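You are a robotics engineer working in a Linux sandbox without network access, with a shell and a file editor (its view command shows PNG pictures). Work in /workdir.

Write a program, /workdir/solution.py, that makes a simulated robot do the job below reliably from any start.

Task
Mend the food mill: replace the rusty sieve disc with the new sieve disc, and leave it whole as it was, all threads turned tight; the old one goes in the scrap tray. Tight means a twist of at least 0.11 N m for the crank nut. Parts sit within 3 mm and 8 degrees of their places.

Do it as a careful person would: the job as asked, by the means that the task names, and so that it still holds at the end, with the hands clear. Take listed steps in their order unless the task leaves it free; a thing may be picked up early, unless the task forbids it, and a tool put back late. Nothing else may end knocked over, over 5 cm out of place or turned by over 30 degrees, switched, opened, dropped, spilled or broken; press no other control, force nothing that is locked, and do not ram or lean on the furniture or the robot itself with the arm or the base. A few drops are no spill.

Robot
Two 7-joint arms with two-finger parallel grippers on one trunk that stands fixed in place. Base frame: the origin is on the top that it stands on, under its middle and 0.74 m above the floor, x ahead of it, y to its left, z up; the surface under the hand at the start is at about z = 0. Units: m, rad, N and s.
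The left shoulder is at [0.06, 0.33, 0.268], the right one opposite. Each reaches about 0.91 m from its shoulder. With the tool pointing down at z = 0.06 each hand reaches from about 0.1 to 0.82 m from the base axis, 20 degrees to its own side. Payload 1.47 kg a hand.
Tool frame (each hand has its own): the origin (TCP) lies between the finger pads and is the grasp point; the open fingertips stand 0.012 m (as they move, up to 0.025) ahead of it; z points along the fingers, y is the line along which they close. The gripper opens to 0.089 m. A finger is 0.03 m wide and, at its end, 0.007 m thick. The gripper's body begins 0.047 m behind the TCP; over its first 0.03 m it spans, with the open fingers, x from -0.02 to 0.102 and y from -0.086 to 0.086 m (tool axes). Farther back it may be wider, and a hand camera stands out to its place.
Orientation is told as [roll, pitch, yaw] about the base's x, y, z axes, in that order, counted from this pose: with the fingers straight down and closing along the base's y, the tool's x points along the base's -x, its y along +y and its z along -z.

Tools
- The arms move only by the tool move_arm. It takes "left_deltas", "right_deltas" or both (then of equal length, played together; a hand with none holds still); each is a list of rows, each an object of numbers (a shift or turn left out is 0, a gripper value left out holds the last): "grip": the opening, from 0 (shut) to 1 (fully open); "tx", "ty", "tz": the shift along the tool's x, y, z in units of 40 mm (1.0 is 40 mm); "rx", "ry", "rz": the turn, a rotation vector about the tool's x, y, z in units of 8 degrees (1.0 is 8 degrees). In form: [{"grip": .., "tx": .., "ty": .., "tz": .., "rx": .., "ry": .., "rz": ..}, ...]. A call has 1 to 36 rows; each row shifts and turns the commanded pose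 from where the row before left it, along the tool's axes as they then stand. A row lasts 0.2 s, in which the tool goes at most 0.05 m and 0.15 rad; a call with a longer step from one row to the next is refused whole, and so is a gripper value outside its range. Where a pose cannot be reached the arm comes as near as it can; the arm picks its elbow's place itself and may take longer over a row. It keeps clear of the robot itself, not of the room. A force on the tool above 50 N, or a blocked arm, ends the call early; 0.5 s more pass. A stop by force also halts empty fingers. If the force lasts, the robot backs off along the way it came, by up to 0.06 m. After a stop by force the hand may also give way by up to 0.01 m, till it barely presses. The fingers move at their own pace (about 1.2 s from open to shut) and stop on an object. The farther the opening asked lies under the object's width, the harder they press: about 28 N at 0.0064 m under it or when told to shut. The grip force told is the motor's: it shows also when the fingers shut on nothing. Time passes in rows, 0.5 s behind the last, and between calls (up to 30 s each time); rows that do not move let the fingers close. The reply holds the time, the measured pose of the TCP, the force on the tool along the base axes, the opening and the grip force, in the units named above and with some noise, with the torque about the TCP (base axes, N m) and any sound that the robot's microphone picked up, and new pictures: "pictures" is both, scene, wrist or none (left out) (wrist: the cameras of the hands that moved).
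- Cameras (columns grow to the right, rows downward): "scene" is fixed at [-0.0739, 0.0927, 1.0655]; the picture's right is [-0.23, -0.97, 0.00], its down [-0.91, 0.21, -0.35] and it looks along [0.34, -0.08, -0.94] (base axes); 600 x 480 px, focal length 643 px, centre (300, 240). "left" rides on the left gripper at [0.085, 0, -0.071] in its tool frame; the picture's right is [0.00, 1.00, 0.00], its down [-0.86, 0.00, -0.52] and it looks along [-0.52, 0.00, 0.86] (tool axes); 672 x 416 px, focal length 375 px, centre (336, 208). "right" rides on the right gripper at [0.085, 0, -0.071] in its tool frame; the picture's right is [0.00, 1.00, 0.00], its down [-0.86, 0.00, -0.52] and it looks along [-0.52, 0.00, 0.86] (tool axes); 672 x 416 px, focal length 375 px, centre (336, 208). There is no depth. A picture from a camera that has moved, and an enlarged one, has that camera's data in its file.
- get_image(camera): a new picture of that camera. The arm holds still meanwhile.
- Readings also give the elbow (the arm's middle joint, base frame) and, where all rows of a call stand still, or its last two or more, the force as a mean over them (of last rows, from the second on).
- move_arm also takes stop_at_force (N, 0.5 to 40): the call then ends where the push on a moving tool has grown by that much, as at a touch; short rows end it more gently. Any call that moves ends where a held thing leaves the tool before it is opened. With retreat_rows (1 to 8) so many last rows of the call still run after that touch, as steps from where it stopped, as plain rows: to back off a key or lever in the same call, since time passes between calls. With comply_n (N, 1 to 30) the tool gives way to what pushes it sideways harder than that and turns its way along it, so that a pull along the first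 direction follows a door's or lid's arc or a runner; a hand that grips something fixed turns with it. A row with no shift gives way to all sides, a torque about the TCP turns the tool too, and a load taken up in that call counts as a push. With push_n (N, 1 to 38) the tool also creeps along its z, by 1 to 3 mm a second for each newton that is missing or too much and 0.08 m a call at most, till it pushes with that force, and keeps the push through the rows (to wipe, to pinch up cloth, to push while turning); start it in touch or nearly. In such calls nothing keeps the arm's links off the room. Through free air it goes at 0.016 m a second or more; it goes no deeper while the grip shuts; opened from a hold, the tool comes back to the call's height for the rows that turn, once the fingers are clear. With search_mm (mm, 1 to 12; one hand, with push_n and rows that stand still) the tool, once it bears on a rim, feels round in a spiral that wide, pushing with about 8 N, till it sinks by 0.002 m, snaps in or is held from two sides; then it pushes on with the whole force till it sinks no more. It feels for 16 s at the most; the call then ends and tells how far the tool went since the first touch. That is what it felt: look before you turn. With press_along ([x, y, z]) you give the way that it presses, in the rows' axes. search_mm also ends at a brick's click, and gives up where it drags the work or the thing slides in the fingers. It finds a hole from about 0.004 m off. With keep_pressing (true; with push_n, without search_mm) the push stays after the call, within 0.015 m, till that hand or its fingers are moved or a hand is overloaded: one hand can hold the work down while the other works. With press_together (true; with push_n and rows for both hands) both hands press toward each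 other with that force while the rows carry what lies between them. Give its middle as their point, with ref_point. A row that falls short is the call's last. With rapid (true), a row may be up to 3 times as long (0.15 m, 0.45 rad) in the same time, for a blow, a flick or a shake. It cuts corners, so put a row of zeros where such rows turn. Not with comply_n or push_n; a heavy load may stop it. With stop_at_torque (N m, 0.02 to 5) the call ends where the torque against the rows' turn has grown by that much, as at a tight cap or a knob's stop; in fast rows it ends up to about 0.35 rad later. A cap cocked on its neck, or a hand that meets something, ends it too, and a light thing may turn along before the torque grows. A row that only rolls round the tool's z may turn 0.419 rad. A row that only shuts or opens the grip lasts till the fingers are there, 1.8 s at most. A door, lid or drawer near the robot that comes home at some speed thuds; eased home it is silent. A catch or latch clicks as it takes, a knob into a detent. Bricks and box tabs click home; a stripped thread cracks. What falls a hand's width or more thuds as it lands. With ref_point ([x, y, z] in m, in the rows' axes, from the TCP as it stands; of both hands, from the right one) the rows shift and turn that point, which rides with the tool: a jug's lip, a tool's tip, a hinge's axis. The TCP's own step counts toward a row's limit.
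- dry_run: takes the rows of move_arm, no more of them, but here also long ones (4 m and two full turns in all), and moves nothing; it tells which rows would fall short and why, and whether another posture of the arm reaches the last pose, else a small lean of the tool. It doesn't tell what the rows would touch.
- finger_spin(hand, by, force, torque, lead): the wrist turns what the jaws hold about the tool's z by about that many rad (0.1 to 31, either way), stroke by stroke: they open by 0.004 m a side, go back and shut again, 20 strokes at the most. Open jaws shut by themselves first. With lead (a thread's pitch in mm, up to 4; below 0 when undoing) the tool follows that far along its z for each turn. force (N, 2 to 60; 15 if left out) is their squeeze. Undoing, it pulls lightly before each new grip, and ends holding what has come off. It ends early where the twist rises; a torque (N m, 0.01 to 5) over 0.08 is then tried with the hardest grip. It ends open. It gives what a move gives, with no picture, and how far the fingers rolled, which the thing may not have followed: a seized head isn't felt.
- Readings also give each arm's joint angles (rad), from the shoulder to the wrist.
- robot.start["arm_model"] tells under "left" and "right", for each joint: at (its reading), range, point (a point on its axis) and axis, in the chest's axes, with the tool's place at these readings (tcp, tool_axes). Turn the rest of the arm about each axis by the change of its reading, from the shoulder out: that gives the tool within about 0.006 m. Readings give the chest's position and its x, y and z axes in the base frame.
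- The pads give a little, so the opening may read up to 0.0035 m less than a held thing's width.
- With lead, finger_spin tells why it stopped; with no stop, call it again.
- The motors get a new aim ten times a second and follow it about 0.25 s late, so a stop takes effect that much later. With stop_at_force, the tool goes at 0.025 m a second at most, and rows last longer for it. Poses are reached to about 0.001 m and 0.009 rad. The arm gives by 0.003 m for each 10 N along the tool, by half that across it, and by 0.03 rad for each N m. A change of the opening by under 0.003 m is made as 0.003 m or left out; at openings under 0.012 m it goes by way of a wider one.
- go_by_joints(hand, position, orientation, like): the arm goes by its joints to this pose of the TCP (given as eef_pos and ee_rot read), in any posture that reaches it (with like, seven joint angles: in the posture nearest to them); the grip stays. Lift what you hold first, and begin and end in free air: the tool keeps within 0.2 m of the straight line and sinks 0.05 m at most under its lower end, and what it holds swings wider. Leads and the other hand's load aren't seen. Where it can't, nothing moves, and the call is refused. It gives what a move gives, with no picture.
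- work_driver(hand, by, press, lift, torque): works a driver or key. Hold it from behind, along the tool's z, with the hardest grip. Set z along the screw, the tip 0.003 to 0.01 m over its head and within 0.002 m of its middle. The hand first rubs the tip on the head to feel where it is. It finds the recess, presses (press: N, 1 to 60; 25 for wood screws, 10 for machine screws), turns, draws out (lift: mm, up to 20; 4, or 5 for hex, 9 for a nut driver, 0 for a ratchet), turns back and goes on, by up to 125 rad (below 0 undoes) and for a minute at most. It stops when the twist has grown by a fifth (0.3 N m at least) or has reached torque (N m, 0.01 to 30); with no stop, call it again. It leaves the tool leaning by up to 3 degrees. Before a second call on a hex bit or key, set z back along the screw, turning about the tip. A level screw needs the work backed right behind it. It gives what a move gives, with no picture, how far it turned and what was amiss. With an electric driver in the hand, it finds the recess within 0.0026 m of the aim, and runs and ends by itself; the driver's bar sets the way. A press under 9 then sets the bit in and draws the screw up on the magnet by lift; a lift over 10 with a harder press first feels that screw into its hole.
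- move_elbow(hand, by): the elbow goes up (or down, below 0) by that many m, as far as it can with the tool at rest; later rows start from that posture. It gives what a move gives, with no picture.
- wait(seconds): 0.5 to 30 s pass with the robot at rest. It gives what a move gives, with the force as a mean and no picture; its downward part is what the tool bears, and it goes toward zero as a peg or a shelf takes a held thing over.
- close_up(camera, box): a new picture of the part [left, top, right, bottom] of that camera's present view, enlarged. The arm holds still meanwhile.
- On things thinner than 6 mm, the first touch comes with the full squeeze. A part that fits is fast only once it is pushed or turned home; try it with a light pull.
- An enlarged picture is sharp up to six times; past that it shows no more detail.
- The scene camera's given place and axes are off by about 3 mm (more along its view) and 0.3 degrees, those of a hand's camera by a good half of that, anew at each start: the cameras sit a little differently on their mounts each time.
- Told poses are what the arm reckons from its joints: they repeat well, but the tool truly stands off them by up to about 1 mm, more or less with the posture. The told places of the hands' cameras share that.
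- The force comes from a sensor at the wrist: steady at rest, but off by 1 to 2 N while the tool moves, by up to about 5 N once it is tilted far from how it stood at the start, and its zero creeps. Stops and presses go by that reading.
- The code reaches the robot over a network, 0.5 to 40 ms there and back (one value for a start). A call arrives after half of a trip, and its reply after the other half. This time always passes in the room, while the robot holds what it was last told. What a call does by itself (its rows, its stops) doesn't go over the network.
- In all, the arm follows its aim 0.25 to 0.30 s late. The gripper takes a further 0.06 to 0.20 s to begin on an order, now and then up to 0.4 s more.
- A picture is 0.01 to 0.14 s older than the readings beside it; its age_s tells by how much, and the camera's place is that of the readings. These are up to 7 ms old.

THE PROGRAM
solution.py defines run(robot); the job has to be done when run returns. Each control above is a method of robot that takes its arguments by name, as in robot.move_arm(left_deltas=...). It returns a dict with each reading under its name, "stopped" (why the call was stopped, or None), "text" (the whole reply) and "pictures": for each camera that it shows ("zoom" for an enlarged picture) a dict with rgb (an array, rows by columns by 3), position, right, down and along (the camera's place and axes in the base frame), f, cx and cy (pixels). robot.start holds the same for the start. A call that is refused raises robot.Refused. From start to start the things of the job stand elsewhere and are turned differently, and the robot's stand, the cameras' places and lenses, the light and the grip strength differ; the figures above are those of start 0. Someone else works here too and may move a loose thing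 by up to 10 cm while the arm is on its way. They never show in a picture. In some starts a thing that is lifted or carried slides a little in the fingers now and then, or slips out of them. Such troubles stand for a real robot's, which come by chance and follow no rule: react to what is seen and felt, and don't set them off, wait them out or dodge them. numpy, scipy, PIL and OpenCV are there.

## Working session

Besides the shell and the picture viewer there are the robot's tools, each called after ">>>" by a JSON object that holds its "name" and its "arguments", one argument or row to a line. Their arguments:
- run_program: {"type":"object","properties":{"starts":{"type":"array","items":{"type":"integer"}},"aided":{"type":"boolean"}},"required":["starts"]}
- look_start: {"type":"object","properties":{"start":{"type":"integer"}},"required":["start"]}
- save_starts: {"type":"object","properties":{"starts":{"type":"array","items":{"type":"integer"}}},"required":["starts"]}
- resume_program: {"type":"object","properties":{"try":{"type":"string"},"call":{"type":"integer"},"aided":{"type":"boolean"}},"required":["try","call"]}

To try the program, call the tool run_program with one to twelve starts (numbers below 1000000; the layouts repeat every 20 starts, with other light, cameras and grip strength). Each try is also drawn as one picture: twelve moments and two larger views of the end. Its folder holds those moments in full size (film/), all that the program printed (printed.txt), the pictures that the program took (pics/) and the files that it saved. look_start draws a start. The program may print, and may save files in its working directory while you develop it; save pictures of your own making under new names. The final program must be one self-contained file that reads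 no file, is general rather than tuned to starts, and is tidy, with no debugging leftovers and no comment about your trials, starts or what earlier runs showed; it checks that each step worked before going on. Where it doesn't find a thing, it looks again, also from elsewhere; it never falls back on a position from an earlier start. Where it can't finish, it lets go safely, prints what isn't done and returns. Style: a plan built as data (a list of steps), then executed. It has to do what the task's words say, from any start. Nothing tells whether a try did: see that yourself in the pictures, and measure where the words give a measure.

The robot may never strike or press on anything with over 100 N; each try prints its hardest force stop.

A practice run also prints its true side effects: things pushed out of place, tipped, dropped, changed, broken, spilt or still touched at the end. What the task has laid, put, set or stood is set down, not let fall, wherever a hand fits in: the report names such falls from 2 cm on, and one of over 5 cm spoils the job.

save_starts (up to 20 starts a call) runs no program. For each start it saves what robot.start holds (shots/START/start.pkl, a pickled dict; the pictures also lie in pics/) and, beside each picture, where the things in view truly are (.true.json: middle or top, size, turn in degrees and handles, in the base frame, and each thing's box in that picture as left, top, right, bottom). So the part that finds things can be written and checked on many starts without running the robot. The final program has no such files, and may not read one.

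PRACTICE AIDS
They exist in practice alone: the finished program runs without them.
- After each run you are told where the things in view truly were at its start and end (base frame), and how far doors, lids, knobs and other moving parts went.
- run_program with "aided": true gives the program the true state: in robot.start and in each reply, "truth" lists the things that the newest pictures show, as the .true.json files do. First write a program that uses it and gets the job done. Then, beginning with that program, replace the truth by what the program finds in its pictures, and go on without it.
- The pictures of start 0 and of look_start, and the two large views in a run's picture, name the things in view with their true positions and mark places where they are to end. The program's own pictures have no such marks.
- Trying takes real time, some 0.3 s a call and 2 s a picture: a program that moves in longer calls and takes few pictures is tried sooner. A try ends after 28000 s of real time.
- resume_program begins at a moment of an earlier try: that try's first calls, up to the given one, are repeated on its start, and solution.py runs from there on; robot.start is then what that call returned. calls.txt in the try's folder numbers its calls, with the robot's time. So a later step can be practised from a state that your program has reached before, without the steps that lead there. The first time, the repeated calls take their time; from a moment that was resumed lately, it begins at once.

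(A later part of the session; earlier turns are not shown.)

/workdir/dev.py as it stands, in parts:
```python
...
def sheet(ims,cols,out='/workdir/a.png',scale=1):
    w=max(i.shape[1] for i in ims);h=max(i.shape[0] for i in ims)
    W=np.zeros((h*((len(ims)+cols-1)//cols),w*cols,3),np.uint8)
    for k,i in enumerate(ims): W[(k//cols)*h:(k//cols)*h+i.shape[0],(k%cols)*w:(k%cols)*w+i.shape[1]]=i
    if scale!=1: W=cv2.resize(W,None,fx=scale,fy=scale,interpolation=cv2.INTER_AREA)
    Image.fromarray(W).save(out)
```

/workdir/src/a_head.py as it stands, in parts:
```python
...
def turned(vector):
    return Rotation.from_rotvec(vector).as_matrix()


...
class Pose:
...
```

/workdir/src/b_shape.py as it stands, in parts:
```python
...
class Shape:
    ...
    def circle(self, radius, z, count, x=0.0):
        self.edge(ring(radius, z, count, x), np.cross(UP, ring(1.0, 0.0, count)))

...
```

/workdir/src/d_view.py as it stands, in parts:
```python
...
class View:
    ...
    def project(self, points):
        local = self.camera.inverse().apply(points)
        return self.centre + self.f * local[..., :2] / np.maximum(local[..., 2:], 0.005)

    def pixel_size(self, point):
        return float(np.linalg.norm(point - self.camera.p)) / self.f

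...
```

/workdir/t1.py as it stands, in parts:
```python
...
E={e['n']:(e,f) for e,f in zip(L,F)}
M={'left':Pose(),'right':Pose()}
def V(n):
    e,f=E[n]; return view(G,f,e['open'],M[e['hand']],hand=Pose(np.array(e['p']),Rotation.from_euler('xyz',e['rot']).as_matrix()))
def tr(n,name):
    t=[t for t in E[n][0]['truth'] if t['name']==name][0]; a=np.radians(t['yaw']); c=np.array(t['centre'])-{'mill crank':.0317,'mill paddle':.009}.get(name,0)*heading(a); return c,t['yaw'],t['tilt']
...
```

View /workdir/start0/pics/000_scene.png

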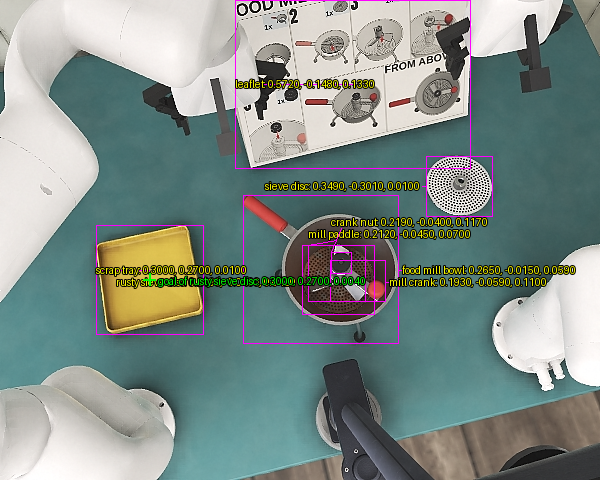

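```bash
cd /workdir; ls runs runs/011_start2; cat runs/011_start2/printed.txt; head -40 runs/011_start2/calls.txt; cat shots/0/pics/000_scene.true.json | head -80
```

```text
runs:
002_start12
003_start9
004_start9
005_start9
006_start9
007_start9
008_start9
009_start9
010_start16
011_start2
012_start19
012_start3
012_start5

runs/011_start2:
calls.txt
film
film.png
log.json
pics
printed.txt
solution.py
start 14 food mill bowl [ 0.3086 -0.0901] z0.059 y-91.0 t0|sieve disc [ 0.332 -0.313] z0.01 y16.0 t0|scrap tray [0.25 0.32] z0.01 y-90.0 t0
nut 31 food mill bowl [ 0.3086 -0.0901] z0.059 y-91.0 t0|crank nut [ 0.309 -0.09 ] z0.117 y-91.0 t0
   STOP 21 finger_spin 227.1 it has come off its thread and is still held
   in hand lifted crank nut [-1.6 -0.3 17.9] yaw -68 tilt 1 open 0.0278
   in hand arrived crank nut [-1.5  1.1 17.1] yaw -68 tilt 1 open 0.0278
parked 243 crank nut [ 0.481 -0.352] z0.009 y-161.0 t0
crank 249 food mill bowl [ 0.3058 -0.0968] z0.059 y-93.0 t0|mill crank [ 0.306  -0.0993] z0.103 y-90.0 t21
   in hand lifted mill crank [-32.5  -0.3  17.7] yaw 0 tilt 21 open 0.0329
   in hand arrived mill crank [-33.3  -0.3  17.9] yaw 0 tilt 1 open 0.0329
parked 269 mill crank [ 0.3721 -0.4656] z0.017 y-68.0 t0
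paddle 276 food mill bowl [ 0.3058 -0.0968] z0.059 y-93.0 t0|mill paddle [ 0.306 -0.096] z0.07 y-90.0 t0
   in hand lifted mill paddle [-6.5 -5.7 30.2] yaw -44 tilt 0 open 0.0218
   in hand arrived mill paddle [-7.2 -5.3 29.5] yaw -44 tilt 1 open 0.0218
parked 296 mill paddle [ 0.5101 -0.4901] z0.034 y-154.0 t0
rusty 322 food mill bowl [ 0.3067 -0.097 ] z0.059 y-92.0 t0
   touch [ 0.3062 -0.0964  0.072 ]
   in hand lifted rusty sieve disc [-0.3 -0.  30.3] yaw -79 tilt 0 open 0.0215
   in hand tray rusty sieve disc [-0.2  0.4 30. ] yaw -79 tilt 0 open 0.0215
tray 338 scrap tray [0.25 0.32] z0.01 y-90.0 t0
   in hand tray low rusty sieve disc [-0.4  0.  29.9] yaw -79 tilt 0 open 0.0215
in tray 347 rusty sieve disc [0.251 0.32 ] z0.014 y9.0 t0
pick 356 sieve disc [ 0.332 -0.313] z0.01 y16.0 t0
at 359 sieve disc [ 0.332 -0.313] z0.01 y16.0 t0
   in hand lifted sieve disc [ 0.2  0.4 25.5] yaw 102 tilt 0 open 0.0211
   in hand over post sieve disc [-0.2  1.  25.1] yaw 103 tilt 0 open 0.0211
   in hand aim sieve disc [-0.1  0.4 25.4] yaw 103 tilt 0 open 0.0211
   in hand down sieve disc [-0.3  0.4 24.9] yaw 103 tilt 1 open 0.0211
down 379 food mill bowl [ 0.3067 -0.097 ] z0.059 y-92.0 t0|sieve disc [ 0.307 -0.098] z0.049 y57.0 t1
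pick 390 mill paddle [ 0.597  -0.4829] z0.034 y-153.0 t0
pick 392 mill paddle [ 0.597  -0.4829] z0.034 y-153.0 t0
at 394 mill paddle [ 0.597  -0.4829] z0.034 y-153.0 t0
   in hand lifted mill paddle [-5.6 -5.9 29.6] yaw -47 tilt 0 open 0.0218
   in hand over post mill paddle [-6.3 -5.3 30.3] yaw -47 tilt 0 open 0.0218
   in hand aim mill paddle [-6.1 -6.  30.4] yaw -47 tilt 0 open 0.0218
   in hand down mill paddle [-6.2 -6.5 29.9] yaw -47 tilt 0 open 0.0218
down 414 food mill bowl [ 0.3067 -0.097 ] z0.059 y-92.0 t0|mill paddle [ 0.3063 -0.097 ] z0.07 y-92.0 t0
squared 424 food mill bowl [ 0.3067 -0.097 ] z0.059 y-92.0 t0|mill paddle [ 0.3063 -0.097 ] z0.07 y-92.0 t0
pick 431 mill crank [ 0.3721 -0.4656] z0.017 y-68.0 t0
at 433 mill crank [ 0.3721 -0.4656] z0.017 y-68.0 t0
   in hand lifted mill crank [-32.3  -0.1  11.3] yaw -1 tilt 0 open 0.0329
   in hand over post mill crank [-31.    0.2  11.3] yaw -1 tilt 0 open 0.0329
   in hand aim mill crank [-31.5  -0.5  10.8] yaw -1 tilt 1 open 0.0329
   in hand down mill crank [-30.3   0.1  11.2] yaw -1 tilt 0 open 0.0329
down 449 food mill bowl [ 0.3067 -0.097 ] z0.059 y-92.0 t0|mill crank [ 0.3071 -0.0963] z0.111 y-92.0 t0
crank in 452 food mill bowl [ 0.3067 -0.097 ] z0.059 y-92.0 t0|mill crank [ 0.3061 -0.0993] z0.107 y-92.0 t10
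pick 458 crank nut [ 0.481 -0.352] z0.009 y-161.0 t0
at 460 crank nut [ 0.481 -0.352] z0.009 y-161.0 t0
   in hand lifted crank nut [-0.6  1.1 19.4] yaw -68 tilt 0 open 0.0278
   in hand over post crank nut [ 0.5 -0.2 19.5] yaw -68 tilt 0 open 0.0278
   in hand aim crank nut [ 0.6  0.2 18.8] yaw -68 tilt 0 open 0.0278
   in hand down crank nut [ 0.2  0.  18.8] yaw -68 tilt 0 open 0.0278
down 473 food mill bowl [ 0.3067 -0.097 ] z0.059 y-92.0 t0|crank nut [ 0.306 -0.097] z0.125 y164.0 t0
   STOP 171 finger_spin 629.3 the twist at the wrist rose to the torque asked for
done 631 food mill bowl [ 0.3046 -0.0973] z0.059 y-99.0 t0|mill paddle [ 0.3056 -0.0961] z0.07 y-100.0 t0|mill crank [ 0.3055 -0.0968] z0.11 y-100.0 t1|crank nut [ 0.306 -0.097] z0.117 y169.0 t0
[0.066, -0.476, 0.663, 2.576, 0.346, 0.981, 1.672]
1 3.0 s move_arm
2 3.0 s get_image
3 5.8 s move_arm
4 5.9 s get_image
5 9.7 s move_arm
6 11.6 s move_arm
7 11.7 s get_image
8 14.5 s move_arm
9 14.5 s get_image
10 17.7 s move_arm
11 17.7 s get_image
12 21.5 s move_arm
13 21.5 s get_image
14 25.5 s move_arm
15 25.6 s get_image
16 31.4 s move_arm
17 31.4 s get_image
18 33.4 s move_arm
19 100.2 s finger_spin
20 164.1 s finger_spin
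21 227.1 s finger_spin
22 229.3 s move_arm
23 229.3 s get_image
24 234.9 s move_arm
25 236.9 s move_arm
26 236.9 s get_image
27 240.1 s move_arm
28 241.3 s move_arm
29 243.3 s move_arm
30 243.3 s get_image
31 245.1 s move_arm
32 248.1 s move_arm
33 249.4 s move_arm
34 249.5 s get_image
35 251.7 s move_arm
36 253.1 s move_arm
37 256.2 s move_arm
38 256.3 s get_image
39 257.7 s move_arm
40 261.1 s move_arm
{"time_s": 0.0, "things": [{"name": "food mill bowl", "centre": [0.265, -0.015, 0.059], "size": [0.292, 0.2, 0.118], "yaw": -142.0, "tilt": 0, "foot_top_z": [0.0, 0.119], "box": [243, 195, 398, 343]}, {"name": "sieve disc", "centre": [0.349, -0.301, 0.01], "size": [0.119, 0.119, 0.02], "yaw": -163.0, "tilt": 0, "foot_top_z": [0.0, 0.02], "box": [426, 156, 492, 216]}, {"name": "mill paddle", "centre": [0.212, -0.045, 0.07], "size": [0.088, 0.099, 0.068], "yaw": -142.0, "tilt": 0, "foot_top_z": [0.036, 0.104], "box": [308, 245, 365, 301]}, {"name": "mill crank", "centre": [0.193, -0.059, 0.11], "size": [0.096, 0.033, 0.034], "yaw": -142.0, "tilt": 1, "foot_top_z": [0.092, 0.129], "box": [330, 260, 385, 301]}, {"name": "crank nut", "centre": [0.219, -0.04, 0.117], "size": [0.03, 0.03, 0.017], "yaw": -142.0, "tilt": 0, "foot_top_z": [0.109, 0.126], "box": [331, 252, 351, 273]}, {"name": "rusty sieve disc", "centre": [0.219, -0.04, 0.042], "size": [0.119, 0.119, 0.02], "yaw": -142.0, "tilt": 0, "foot_top_z": [0.032, 0.052], "box": [302, 245, 374, 314]}, {"name": "scrap tray inside", "top": [0.3, 0.27, 0.004], "size": [0.15, 0.15], "yaw": -90.0}, {"name": "leaflet", "centre": [0.572, -0.148, 0.133], "size": [0.42, 0.193, 0.265], "yaw": -88.0, "tilt": 0, "foot_top_z": [0.0, 0.265], "box": [235, 0, 470, 168]}, {"name": "scrap tray", "centre": [0.3, 0.27, 0.01], "size": [0.16, 0.16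, 0.02], "yaw": -90.0, "tilt": 0, "foot_top_z": [0.0, 0.02], "box": [96, 225, 203, 334]}]}
```

```bash
cd /workdir; python3 t1.py 2>&1 | tail -45; ls old; cat solution.py | tail -60
```

```text
     . rim 0.873 [ 0.3076 -0.0987  0.    ]
left [-0.0193 -0.9908 -1.8905] [ 0.045  -0.0173  0.    ] -0.0113623357447084 [ 0.306 -0.098  0.   ] [0.91, 0.93, 0.95, 0.83] 0.18453216552734375
     . handle 0.844 -92.564
     . standing crank nut [(0.58, array([ 0.48 , -0.353,  0.   ]), True), (0.25, array([ 0.376, -0.333,  0.   ]), False)]
30 crank nut 0.58 (array([ 0.4796, -0.3526,  0.    ]), np.float64(0.0)) (array([ 0.481, -0.352,  0.009]), -161.0, 0) 0.04
     . standing crank [(0.81, array([ 0.371, -0.465,  0.   ]), True)]
46 crank 0.81 (array([ 0.3707, -0.4652,  0.    ]), np.float64(-68.5)) (array([ 0.3721, -0.4656,  0.017 ]), -68.0, 0) 0.12
     . standing paddle [(0.72, array([ 0.509, -0.491,  0.   ]), True), (0.09, array([ 0.398, -0.498,  0.   ]), True)]
61 paddle 0.72 (array([ 0.5093, -0.4912,  0.    ]), np.float64(-153.3)) (array([ 0.5101, -0.4901,  0.034 ]), -154.0, 0) 0.35
     . standing new sieve disc [(0.85, array([ 0.33 , -0.314,  0.   ]), True)]
90 new sieve disc 0.85 (array([ 0.3304, -0.3138,  0.    ]), np.float64(0.0)) (array([ 0.332, -0.313,  0.01 ]), 16.0, 0) 0.04
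     . standing paddle [(0.79, array([ 0.596, -0.484,  0.   ]), True), (0.1, array([ 0.396, -0.498,  0.   ]), True)]
110 paddle 0.79 (array([ 0.5957, -0.484 ,  0.    ]), np.float64(-152.7)) (array([ 0.597 , -0.4829,  0.034 ]), -153.0, 0) 0.35
     . standing paddle [(0.75, array([ 0.596, -0.484,  0.   ]), True), (0.18, array([ 0.721, -0.493,  0.   ]), True)]
112 paddle 0.75 (array([ 0.5955, -0.484 ,  0.    ]), np.float64(-152.6)) (array([ 0.597 , -0.4829,  0.034 ]), -153.0, 0) 0.37
     . standing crank [(0.79, array([ 0.371, -0.465,  0.   ]), True)]
137 crank 0.79 (array([ 0.371 , -0.4649,  0.    ]), np.float64(-68.6)) (array([ 0.3721, -0.4656,  0.017 ]), -68.0, 0) 0.12
     . standing crank nut [(0.55, array([ 0.48 , -0.352,  0.   ]), True)]
156 crank nut 0.55 (array([ 0.4795, -0.3523,  0.    ]), np.float64(0.0)) (array([ 0.481, -0.352,  0.009]), -161.0, 0) 0.04
     . standing scrap tray [(0.89, array([0.25 , 0.321, 0.   ]), True)]
85 scrap tray 0.89 (array([0.2496, 0.3209, 0.    ]), np.float64(0.4)) (array([0.25, 0.32, 0.01]), -90.0, 0) 0.05
     . held crank nut 0.0 [  0.1089  -0.0313 -27.487 ] [-0.0096 -0.1056  0.    ] | 0.601 [  6.2651  -0.0787 -30.4198] [ 0.0085 -2.2887  0.    ]
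23 crank nut [ 0.3076 -0.0927  0.1574] 67.9 2.0 (array([ 0.306, -0.097,  0.17 ]), 0.0, 1) 0.04
     . held crank nut 0.043 [  0.8681   0.017  -27.4142] [ 0.0058 -0.9445  0.    ] | 0.576 [  6.5462   0.0094 -30.0081] [-0.0245 -1.6916  0.    ]
26 crank nut [ 0.4797 -0.3569  0.0271] -92.9 1.7 (array([ 0.481, -0.352,  0.04 ]), -161.0, 1) 0.04
     . held crank 0.283 [ -1.5117   0.467  -27.3066] [-0.021  18.4275  0.    ] | 0.717 [  0.3501   0.0511 -24.9091] [ 0.0034 20.4553 -0.    ]
38 crank [ 0.3064 -0.0988  0.1567] -90.5 20.2 (array([ 0.306 , -0.0993,  0.164 ]), -90.0, 21) 0.05
     . held paddle 0.702 [  0.5563  -0.1868 -64.1618] [-0.2922  0.3253 -0.    ] | 0.71 [  0.7963  -0.2057 -64.4025] [-0.3249  0.3694 -0.    ]
54 paddle [ 0.3069 -0.0979  0.13  ] -90.5 0.4 (array([ 0.307, -0.097,  0.164]), -90.0, 0) 0.09
     . held rusty sieve disc 0.681 [ -0.1333  -0.3632 -40.1843] [-0.3408 -0.075   0.    ] | 0.679 [ -0.1001  -0.3605 -40.2229] [-0.3477 -0.088   0.    ]
76 rusty sieve disc [ 0.3064 -0.0972  0.1401] -14.1 0.3 (array([ 0.307, -0.097,  0.15 ]), -93.0, 0) 0.04
     . held new sieve disc 0.718 [ -0.1862  -0.2166 -34.9818] [ 0.028  -0.2088  0.    ] | 0.758 [ -0.0471  -0.2875 -35.325 ] [-0.057  -0.4426  0.    ]
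98 new sieve disc [ 0.3069 -0.0967  0.1538] -46.8 0.5 (array([ 0.308, -0.096,  0.164]), 56.0, 0) 0.05
     . held paddle 0.697 [  0.4867  -0.2036 -63.9296] [-0.2022  0.1574 -0.    ] | 0.7 [  0.5719  -0.2263 -63.9643] [-0.1907  0.1334  0.    ]
120 paddle [ 0.3054 -0.0983  0.1244] -91.6 0.4 (array([ 0.3063, -0.097 ,  0.158 ]), -92.0, 0) 0.09
     . held paddle 0.682 [  0.105   -0.1505 -63.9392] [-0.2213  0.2847 -0.    ] | 0.679 [  0.367   -0.1899 -64.0884] [-0.1892  0.2179  0.    ]
122 paddle [ 0.306  -0.0979  0.1114] -91.6 0.1 (array([ 0.3063, -0.097 ,  0.145 ]), -92.0, 0) 0.09
     . held crank 0.767 [ -0.0764  -0.1657 -28.3961] [-0.0395 -0.1559 -0.    ] | 0.758 [  1.4325  -0.2333 -29.8022] [ 0.0273 -0.8859 -0.    ]
142 crank [ 0.3716 -0.466   0.05  ] -69.0 0.1 (array([ 0.3726, -0.4664,  0.067 ]), -69.0, 0) 0.06
     . held crank 0.711 [ -0.018    0.3049 -28.4094] [-0.0224 -0.3581 -0.    ] | 0.71 [  1.5658   0.285  -29.9346] [-0.0087 -1.0117 -0.    ]
145 crank [ 0.3085 -0.0971  0.1606] -92.4 0.9 (array([ 0.3091, -0.0963,  0.178 ]), -92.0, 0) 0.06
     . held crank 0.659 [ -0.3779  -0.0051 -28.0361] [-0.0134  0.2036 -0.    ] | 0.698 [  1.2367  -0.1084 -29.4581] [-0.0465  1.0527 -0.    ]
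147 crank [ 0.3058 -0.0971  0.124 ] -91.8 0.5 (array([ 0.3061, -0.0973,  0.141 ]), -92.0, 1) 0.06
     . held crank nut 0.535 [  0.6364   0.1066 -27.5504] [-0.0113  0.0411  0.    ] | 0.608 [  5.5923   0.0598 -31.365 ] [-0.0236 -3.4513  0.    ]
164 crank nut [ 0.3024 -0.1019  0.1582] -128.4 3.7 (array([ 0.306, -0.097,  0.17 ]), 164.0, 0) 0.03
lib0.py
src0
t1.py
t2.py
t3.py
t4.py
t5.py
t6.py
tab.py
        o=s.play(rows,**kw)
        if not kw and np.linalg.norm(s.p-q)>0.004: print('   SHORT',s.name,q.round(3),s.p,s.read('joint angles'))
        return o
    def travel(s,q,yaw,z=0.19,pitch=0.,grip=None):
        p=s.p
        if p[2]<z-0.005: s.line([p[0],p[1],z],pitch=s.pitch,step=0.02)
        s.line([q[0],q[1],max(z,q[2])],yaw,pitch,grip=grip)
        if q[2]<z: s.line(q,yaw,pitch)
    def grip(s,w): s.play([{'grip':min(1.,w/0.0888)}]); return s.read('opening')
    def natural(s,q,yaw):
        az=s.az(q); j7=wrap(np.pi+s.side*(yaw-az))
        s.rig.call('go_by_joints',hand=s.name,position=list(map(float,q)),orientation=[0,0,float(wrap(yaw))],like=[float(-s.side*az),-0.5,0,2.4,0,1.3,float(j7)])
    def easy(s,q,k=1.57): return s.az(q)+s.side*k
    def rest(s):
        p=s.p
        if p[2]<0.25: s.line([p[0],p[1],0.25],step=0.025)
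        q=[0.06+0.32*np.cos(1.0),s.side*(0.33+0.32*np.sin(1.0)),0.36]
        s.line(q,s.easy(q))
    def look(s,tag):
        o=s.rig.call('get_image',camera=s.name)
        s.rig.log.append(dict(n=s.rig.n,tag=tag,hand=s.name,p=s.read('eef_pos'),rot=s.read('ee_rot'),open=s.read('opening'),truth=o.get('truth'),pos=list(map(float,o['pictures'][s.name]['position']))))
        return o
def run(robot):
    rig=Rig(robot)
    try: job(rig)
    except Lost as e:
        print('LOST',e)
        rig.call('wait',seconds=1.); rig.call('get_image',camera='scene');rig.call('get_image',camera='right');rig.call('get_image',camera='left')
        for k,t in rig.T.items(): print('   ',k,t.get('centre'),t.get('tilt'))
    json.dump(rig.log,open('log.json','w'))
def job(rig):
    L,R=Hand(rig,'left'),Hand(rig,'right'); T=rig.T; Z=np.array([0,0,1.])
    def st(tag):
        print(tag,rig.last['t'],R.p,'yaw',round(np.degrees(R.yaw),1),'F',R.read('force'),'Tq',R.read('wrist_torque'),'o',R.read('opening'),'j7',R.read('joint angles')[6],'|'.join(f"{T[n]['centre']} y{T[n]['yaw']}" for n in('food mill bowl','crank nut','mill crank')))
    def turn(a,lead=0.00125,rate=0.4,tail=0,**kw):
        n=int(np.ceil(abs(a)/rate)); rows=[{'rz':a/n/np.radians(8),'tz':lead*a/n/2/np.pi/0.04}]*n+[{'tx':0.}]*tail
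        return rig.call('move_arm',right_deltas=rows,**kw)
    L.rest()
    c=np.array(T['crank nut']['centre']); c[2]=0
    R.line(c+0.25*Z,R.easy(c,0.7),grip=0.05); R.line(c+0.136*Z,step=0.02); R.look('a')
    st('open'); R.grip(0); st('shut')
    for k in range(8): turn(-np.radians(4),tail=2); st('undo')
    for k in range(12):
        turn(np.radians(4),tail=2); st('do')
        if abs(R.read('wrist_torque')[2])>0.27: break
    for k in range(3): turn(-np.radians(1),tail=2); st('back')
    R.look('a')
    for k in range(3):
        try: turn(-4.6)
        except robot_ref[0] as e: print(e); turn(-4.6,lead=0)
        st('stroke'); R.grip(0.04); turn(4.6,lead=0); R.grip(0); st('regrip')
    R.look('a')
    for k in range(4):
        R.grip(0.04); turn(-4.6,lead=0); R.grip(0); st('regrip')
        o=turn(4.6,stop_at_torque=0.06); st('stroke')
        if o['stopped']: break
    R.look('a'); st('end')
robot_ref=[]
_run=run
def run(robot): robot_ref.append(robot.Refused); _run(robot)
```

View /workdir/a.png

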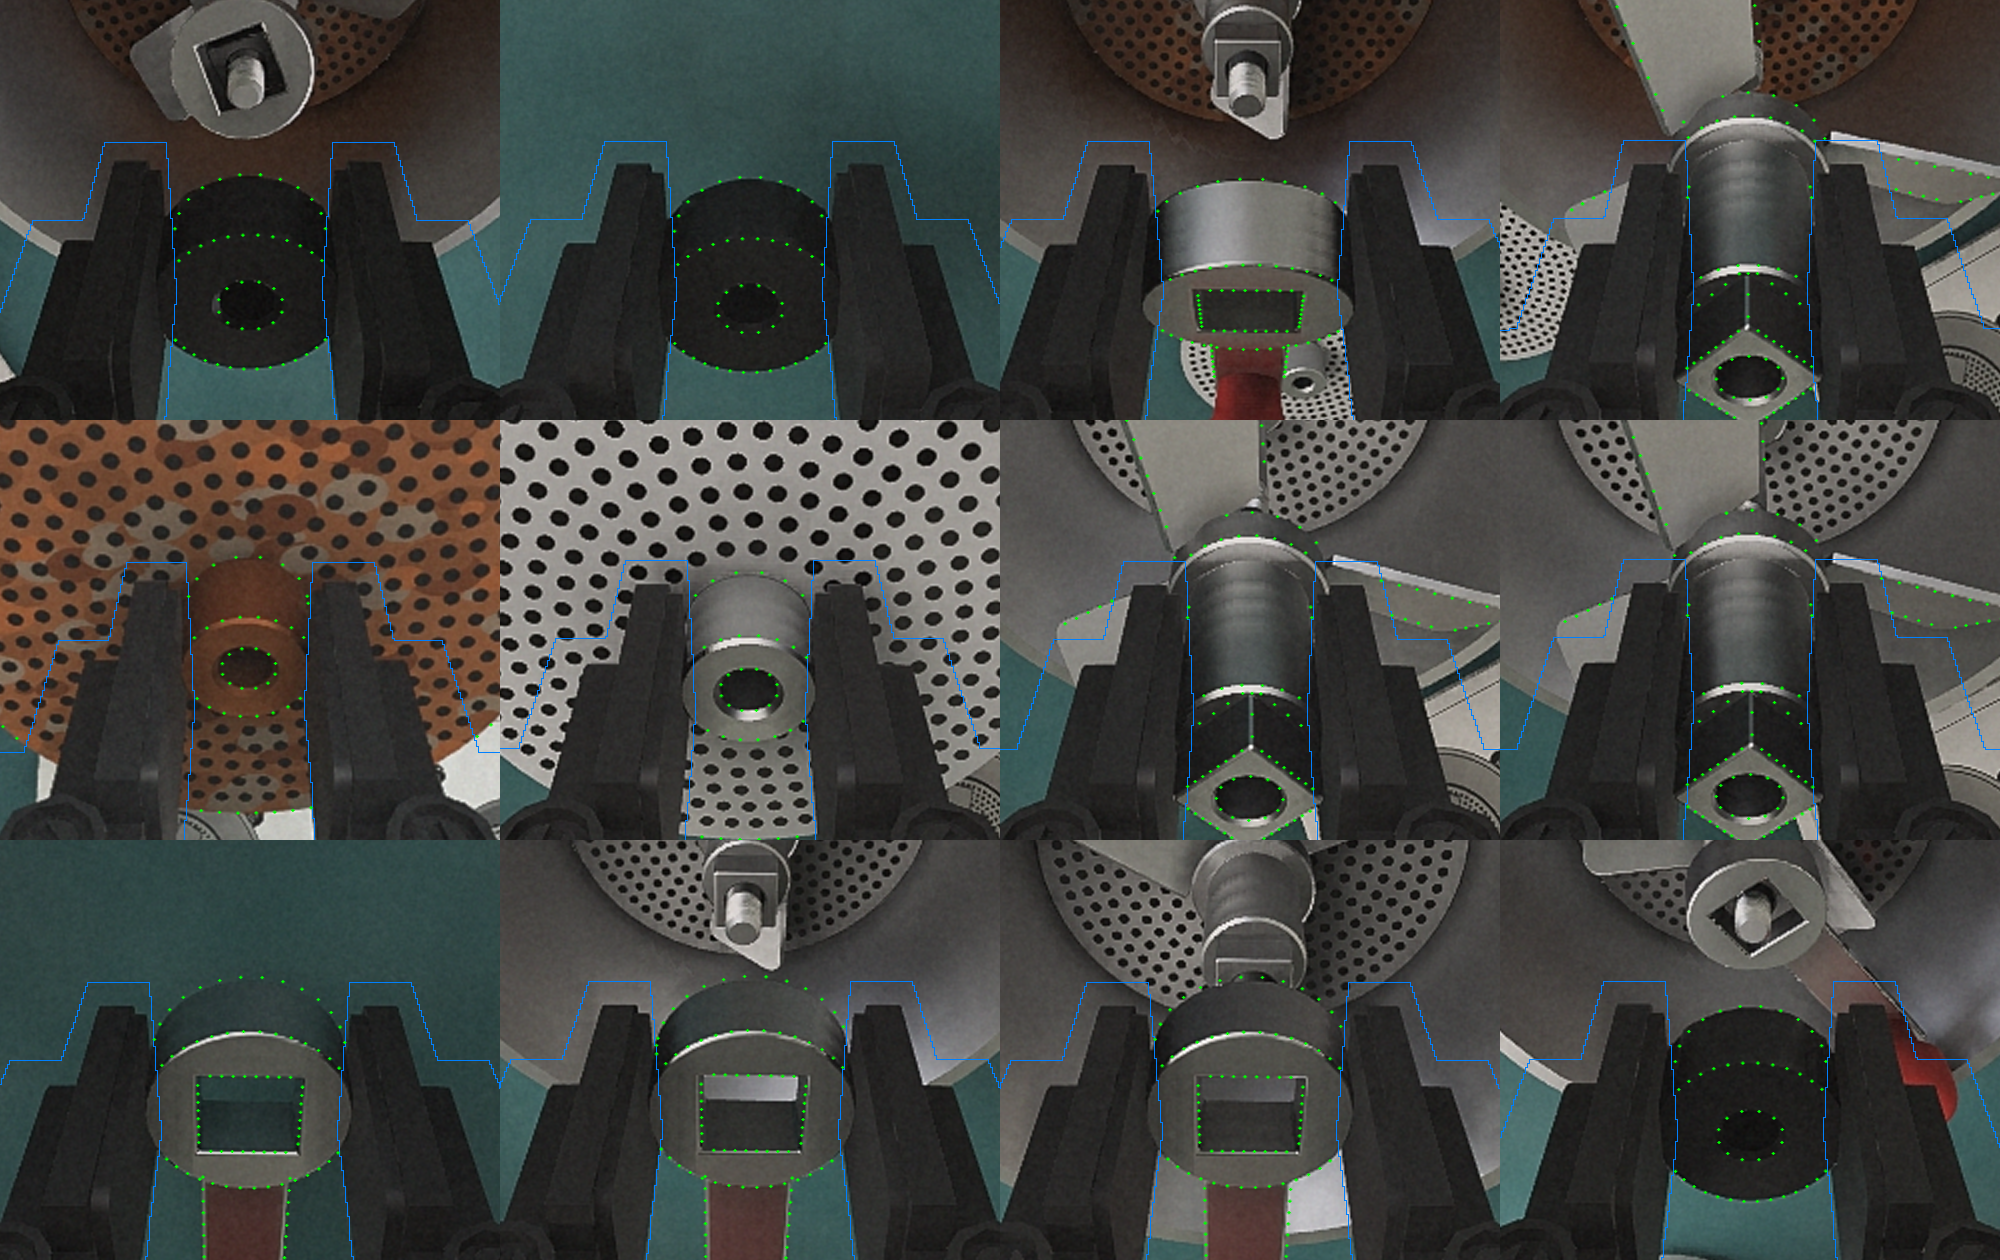

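```bash
cd /workdir; cat > t2.py <<'E'
from t1 import *
for h in ('left','right'):
    p,R=pickle.load(open(f'm2{h}.pkl','rb')); M[h]=Pose(p,R)
ims=[]
for n in (17,23,26,30,156,158,161,164,166,168,173):
    if n not in E: print('no',n); continue
    v=V(n); c,y,tl=tr(n,'crank nut'); print(n,E[n][0]['tag'],c,y)
    px=v.project(c); s=0.028/v.pixel_size(c)
    im=v.rgb.astype(np.float32); k=480/(2*s)
    A=np.array([[k,0,240-k*px[0]],[0,k,240-k*px[1]]]); im=cv2.warpAffine(cv2.GaussianBlur(im,(0,0),.6),A,(480,480),flags=cv2.INTER_CUBIC)
    ims.append(np.clip((im/90).clip(0)**.8*255,0,255).astype(np.uint8))
sheet(ims,4)
print(sorted(E))
E
python3 t2.py
```

```text
17 nut [ 0.309 -0.09   0.117] -91.0
23 lifted [ 0.306 -0.097  0.17 ] 0.0
26 arrived [ 0.481 -0.352  0.04 ] -161.0
30 parked [ 0.481 -0.352  0.009] -161.0
156 pick crank nut [ 0.481 -0.352  0.009] -161.0
158 at crank nut [ 0.481 -0.352  0.009] -161.0
161 lifted [ 0.482 -0.353  0.059] -161.0
164 over post [ 0.306 -0.097  0.17 ] 164.0
166 aim [ 0.308 -0.097  0.137] 164.0
168 down [ 0.306 -0.097  0.125] 164.0
173 done [ 0.306 -0.097  0.117] 169.0
[2, 4, 7, 9, 11, 13, 15, 17, 23, 26, 30, 34, 38, 42, 46, 50, 54, 57, 61, 65, 67, 69, 71, 76, 79, 81, 85, 90, 92, 95, 98, 100, 103, 106, 110, 112, 114, 117, 120, 122, 125, 128, 133, 137, 139, 142, 145, 147, 149, 152, 156, 158, 161, 164, 166, 168, 173]
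```

View /workdir/a.png

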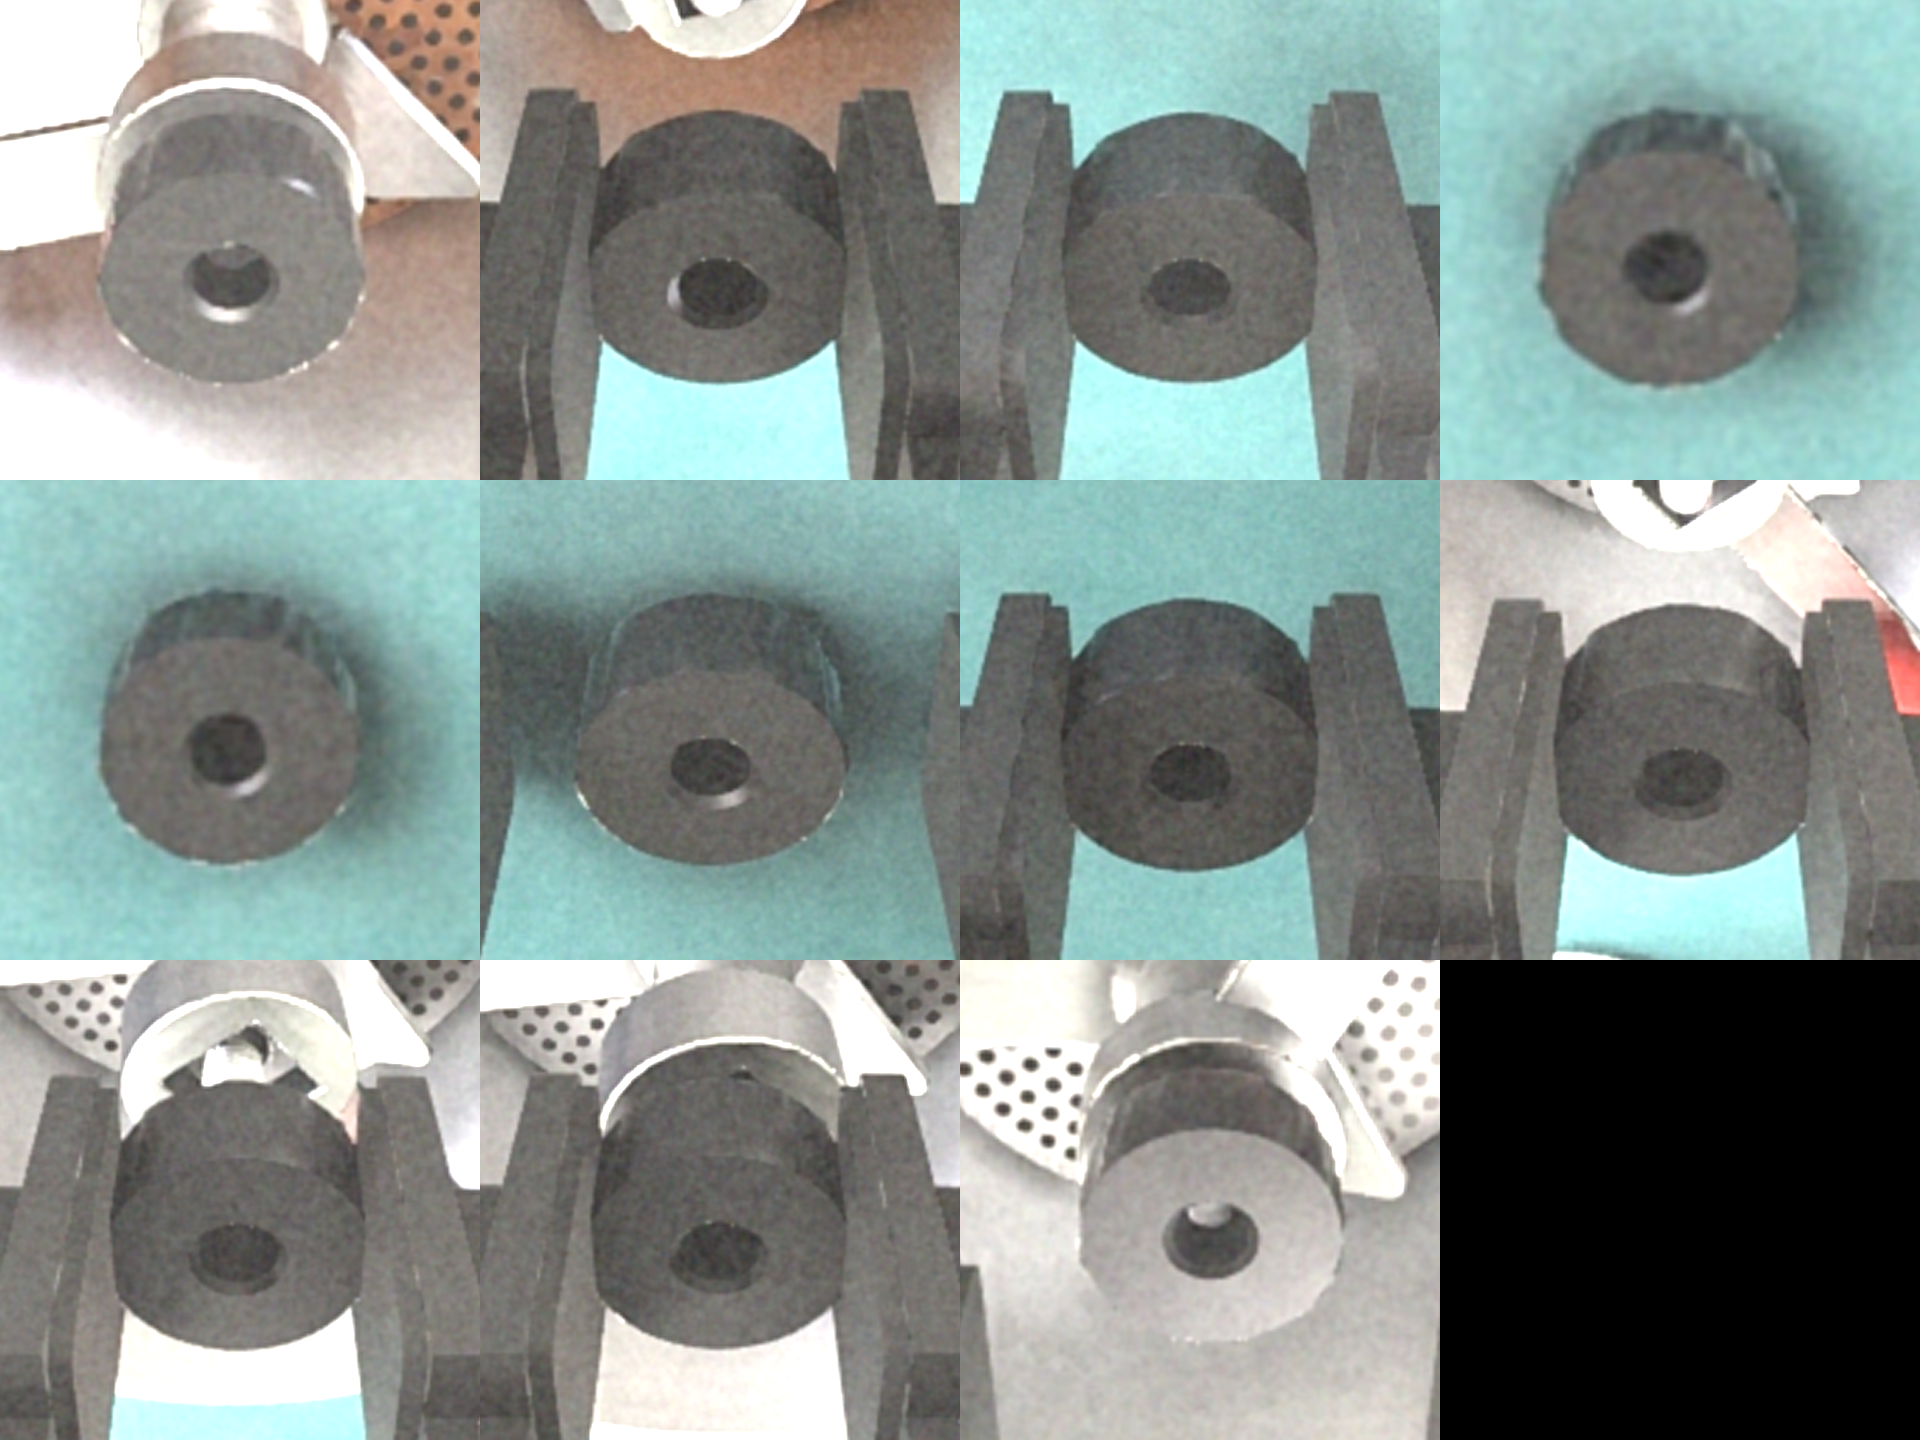

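```bash
cd /workdir; cat > t2.py <<'E'
from t1 import *
for h in ('left','right'):
    p,R=pickle.load(open(f'm2{h}.pkl','rb')); M[h]=Pose(p,R)
ims=[]
for n,c in ((17,None),(156,(.4796,-.3525,.017)),(158,(.4796,-.3525,.017)),(173,None),(161,None),(26,None)):
    v=V(n); cc,y,tl=tr(n,'crank nut')
    c=np.array(c) if c else cc+[-.001,-.0005,.0085]
    s=np.linspace(-.02,.02,640); g=np.stack(np.meshgrid(s,s,[0]),-1)[:,:,0]@turned(v.hand_pose.yaw*UP).T+c
    px=v.project(g).astype(np.float32)
    im=cv2.remap(cv2.GaussianBlur(v.rgb.astype(np.float32),(0,0),.6),px[...,0],px[...,1],cv2.INTER_CUBIC)
    im=np.clip((im/90).clip(0)**.8*255,0,255).astype(np.uint8)
    for r in (.005,.014,.015): 
        for a in np.arange(0,6.28,.2): cv2.circle(im,(int(320+r*16000*np.cos(a)),int(320+r*16000*np.sin(a))),1,(255,0,0),-1)
    ims.append(im)
sheet(ims,3)
E
python3 t2.py
```

```text
(no output)
```

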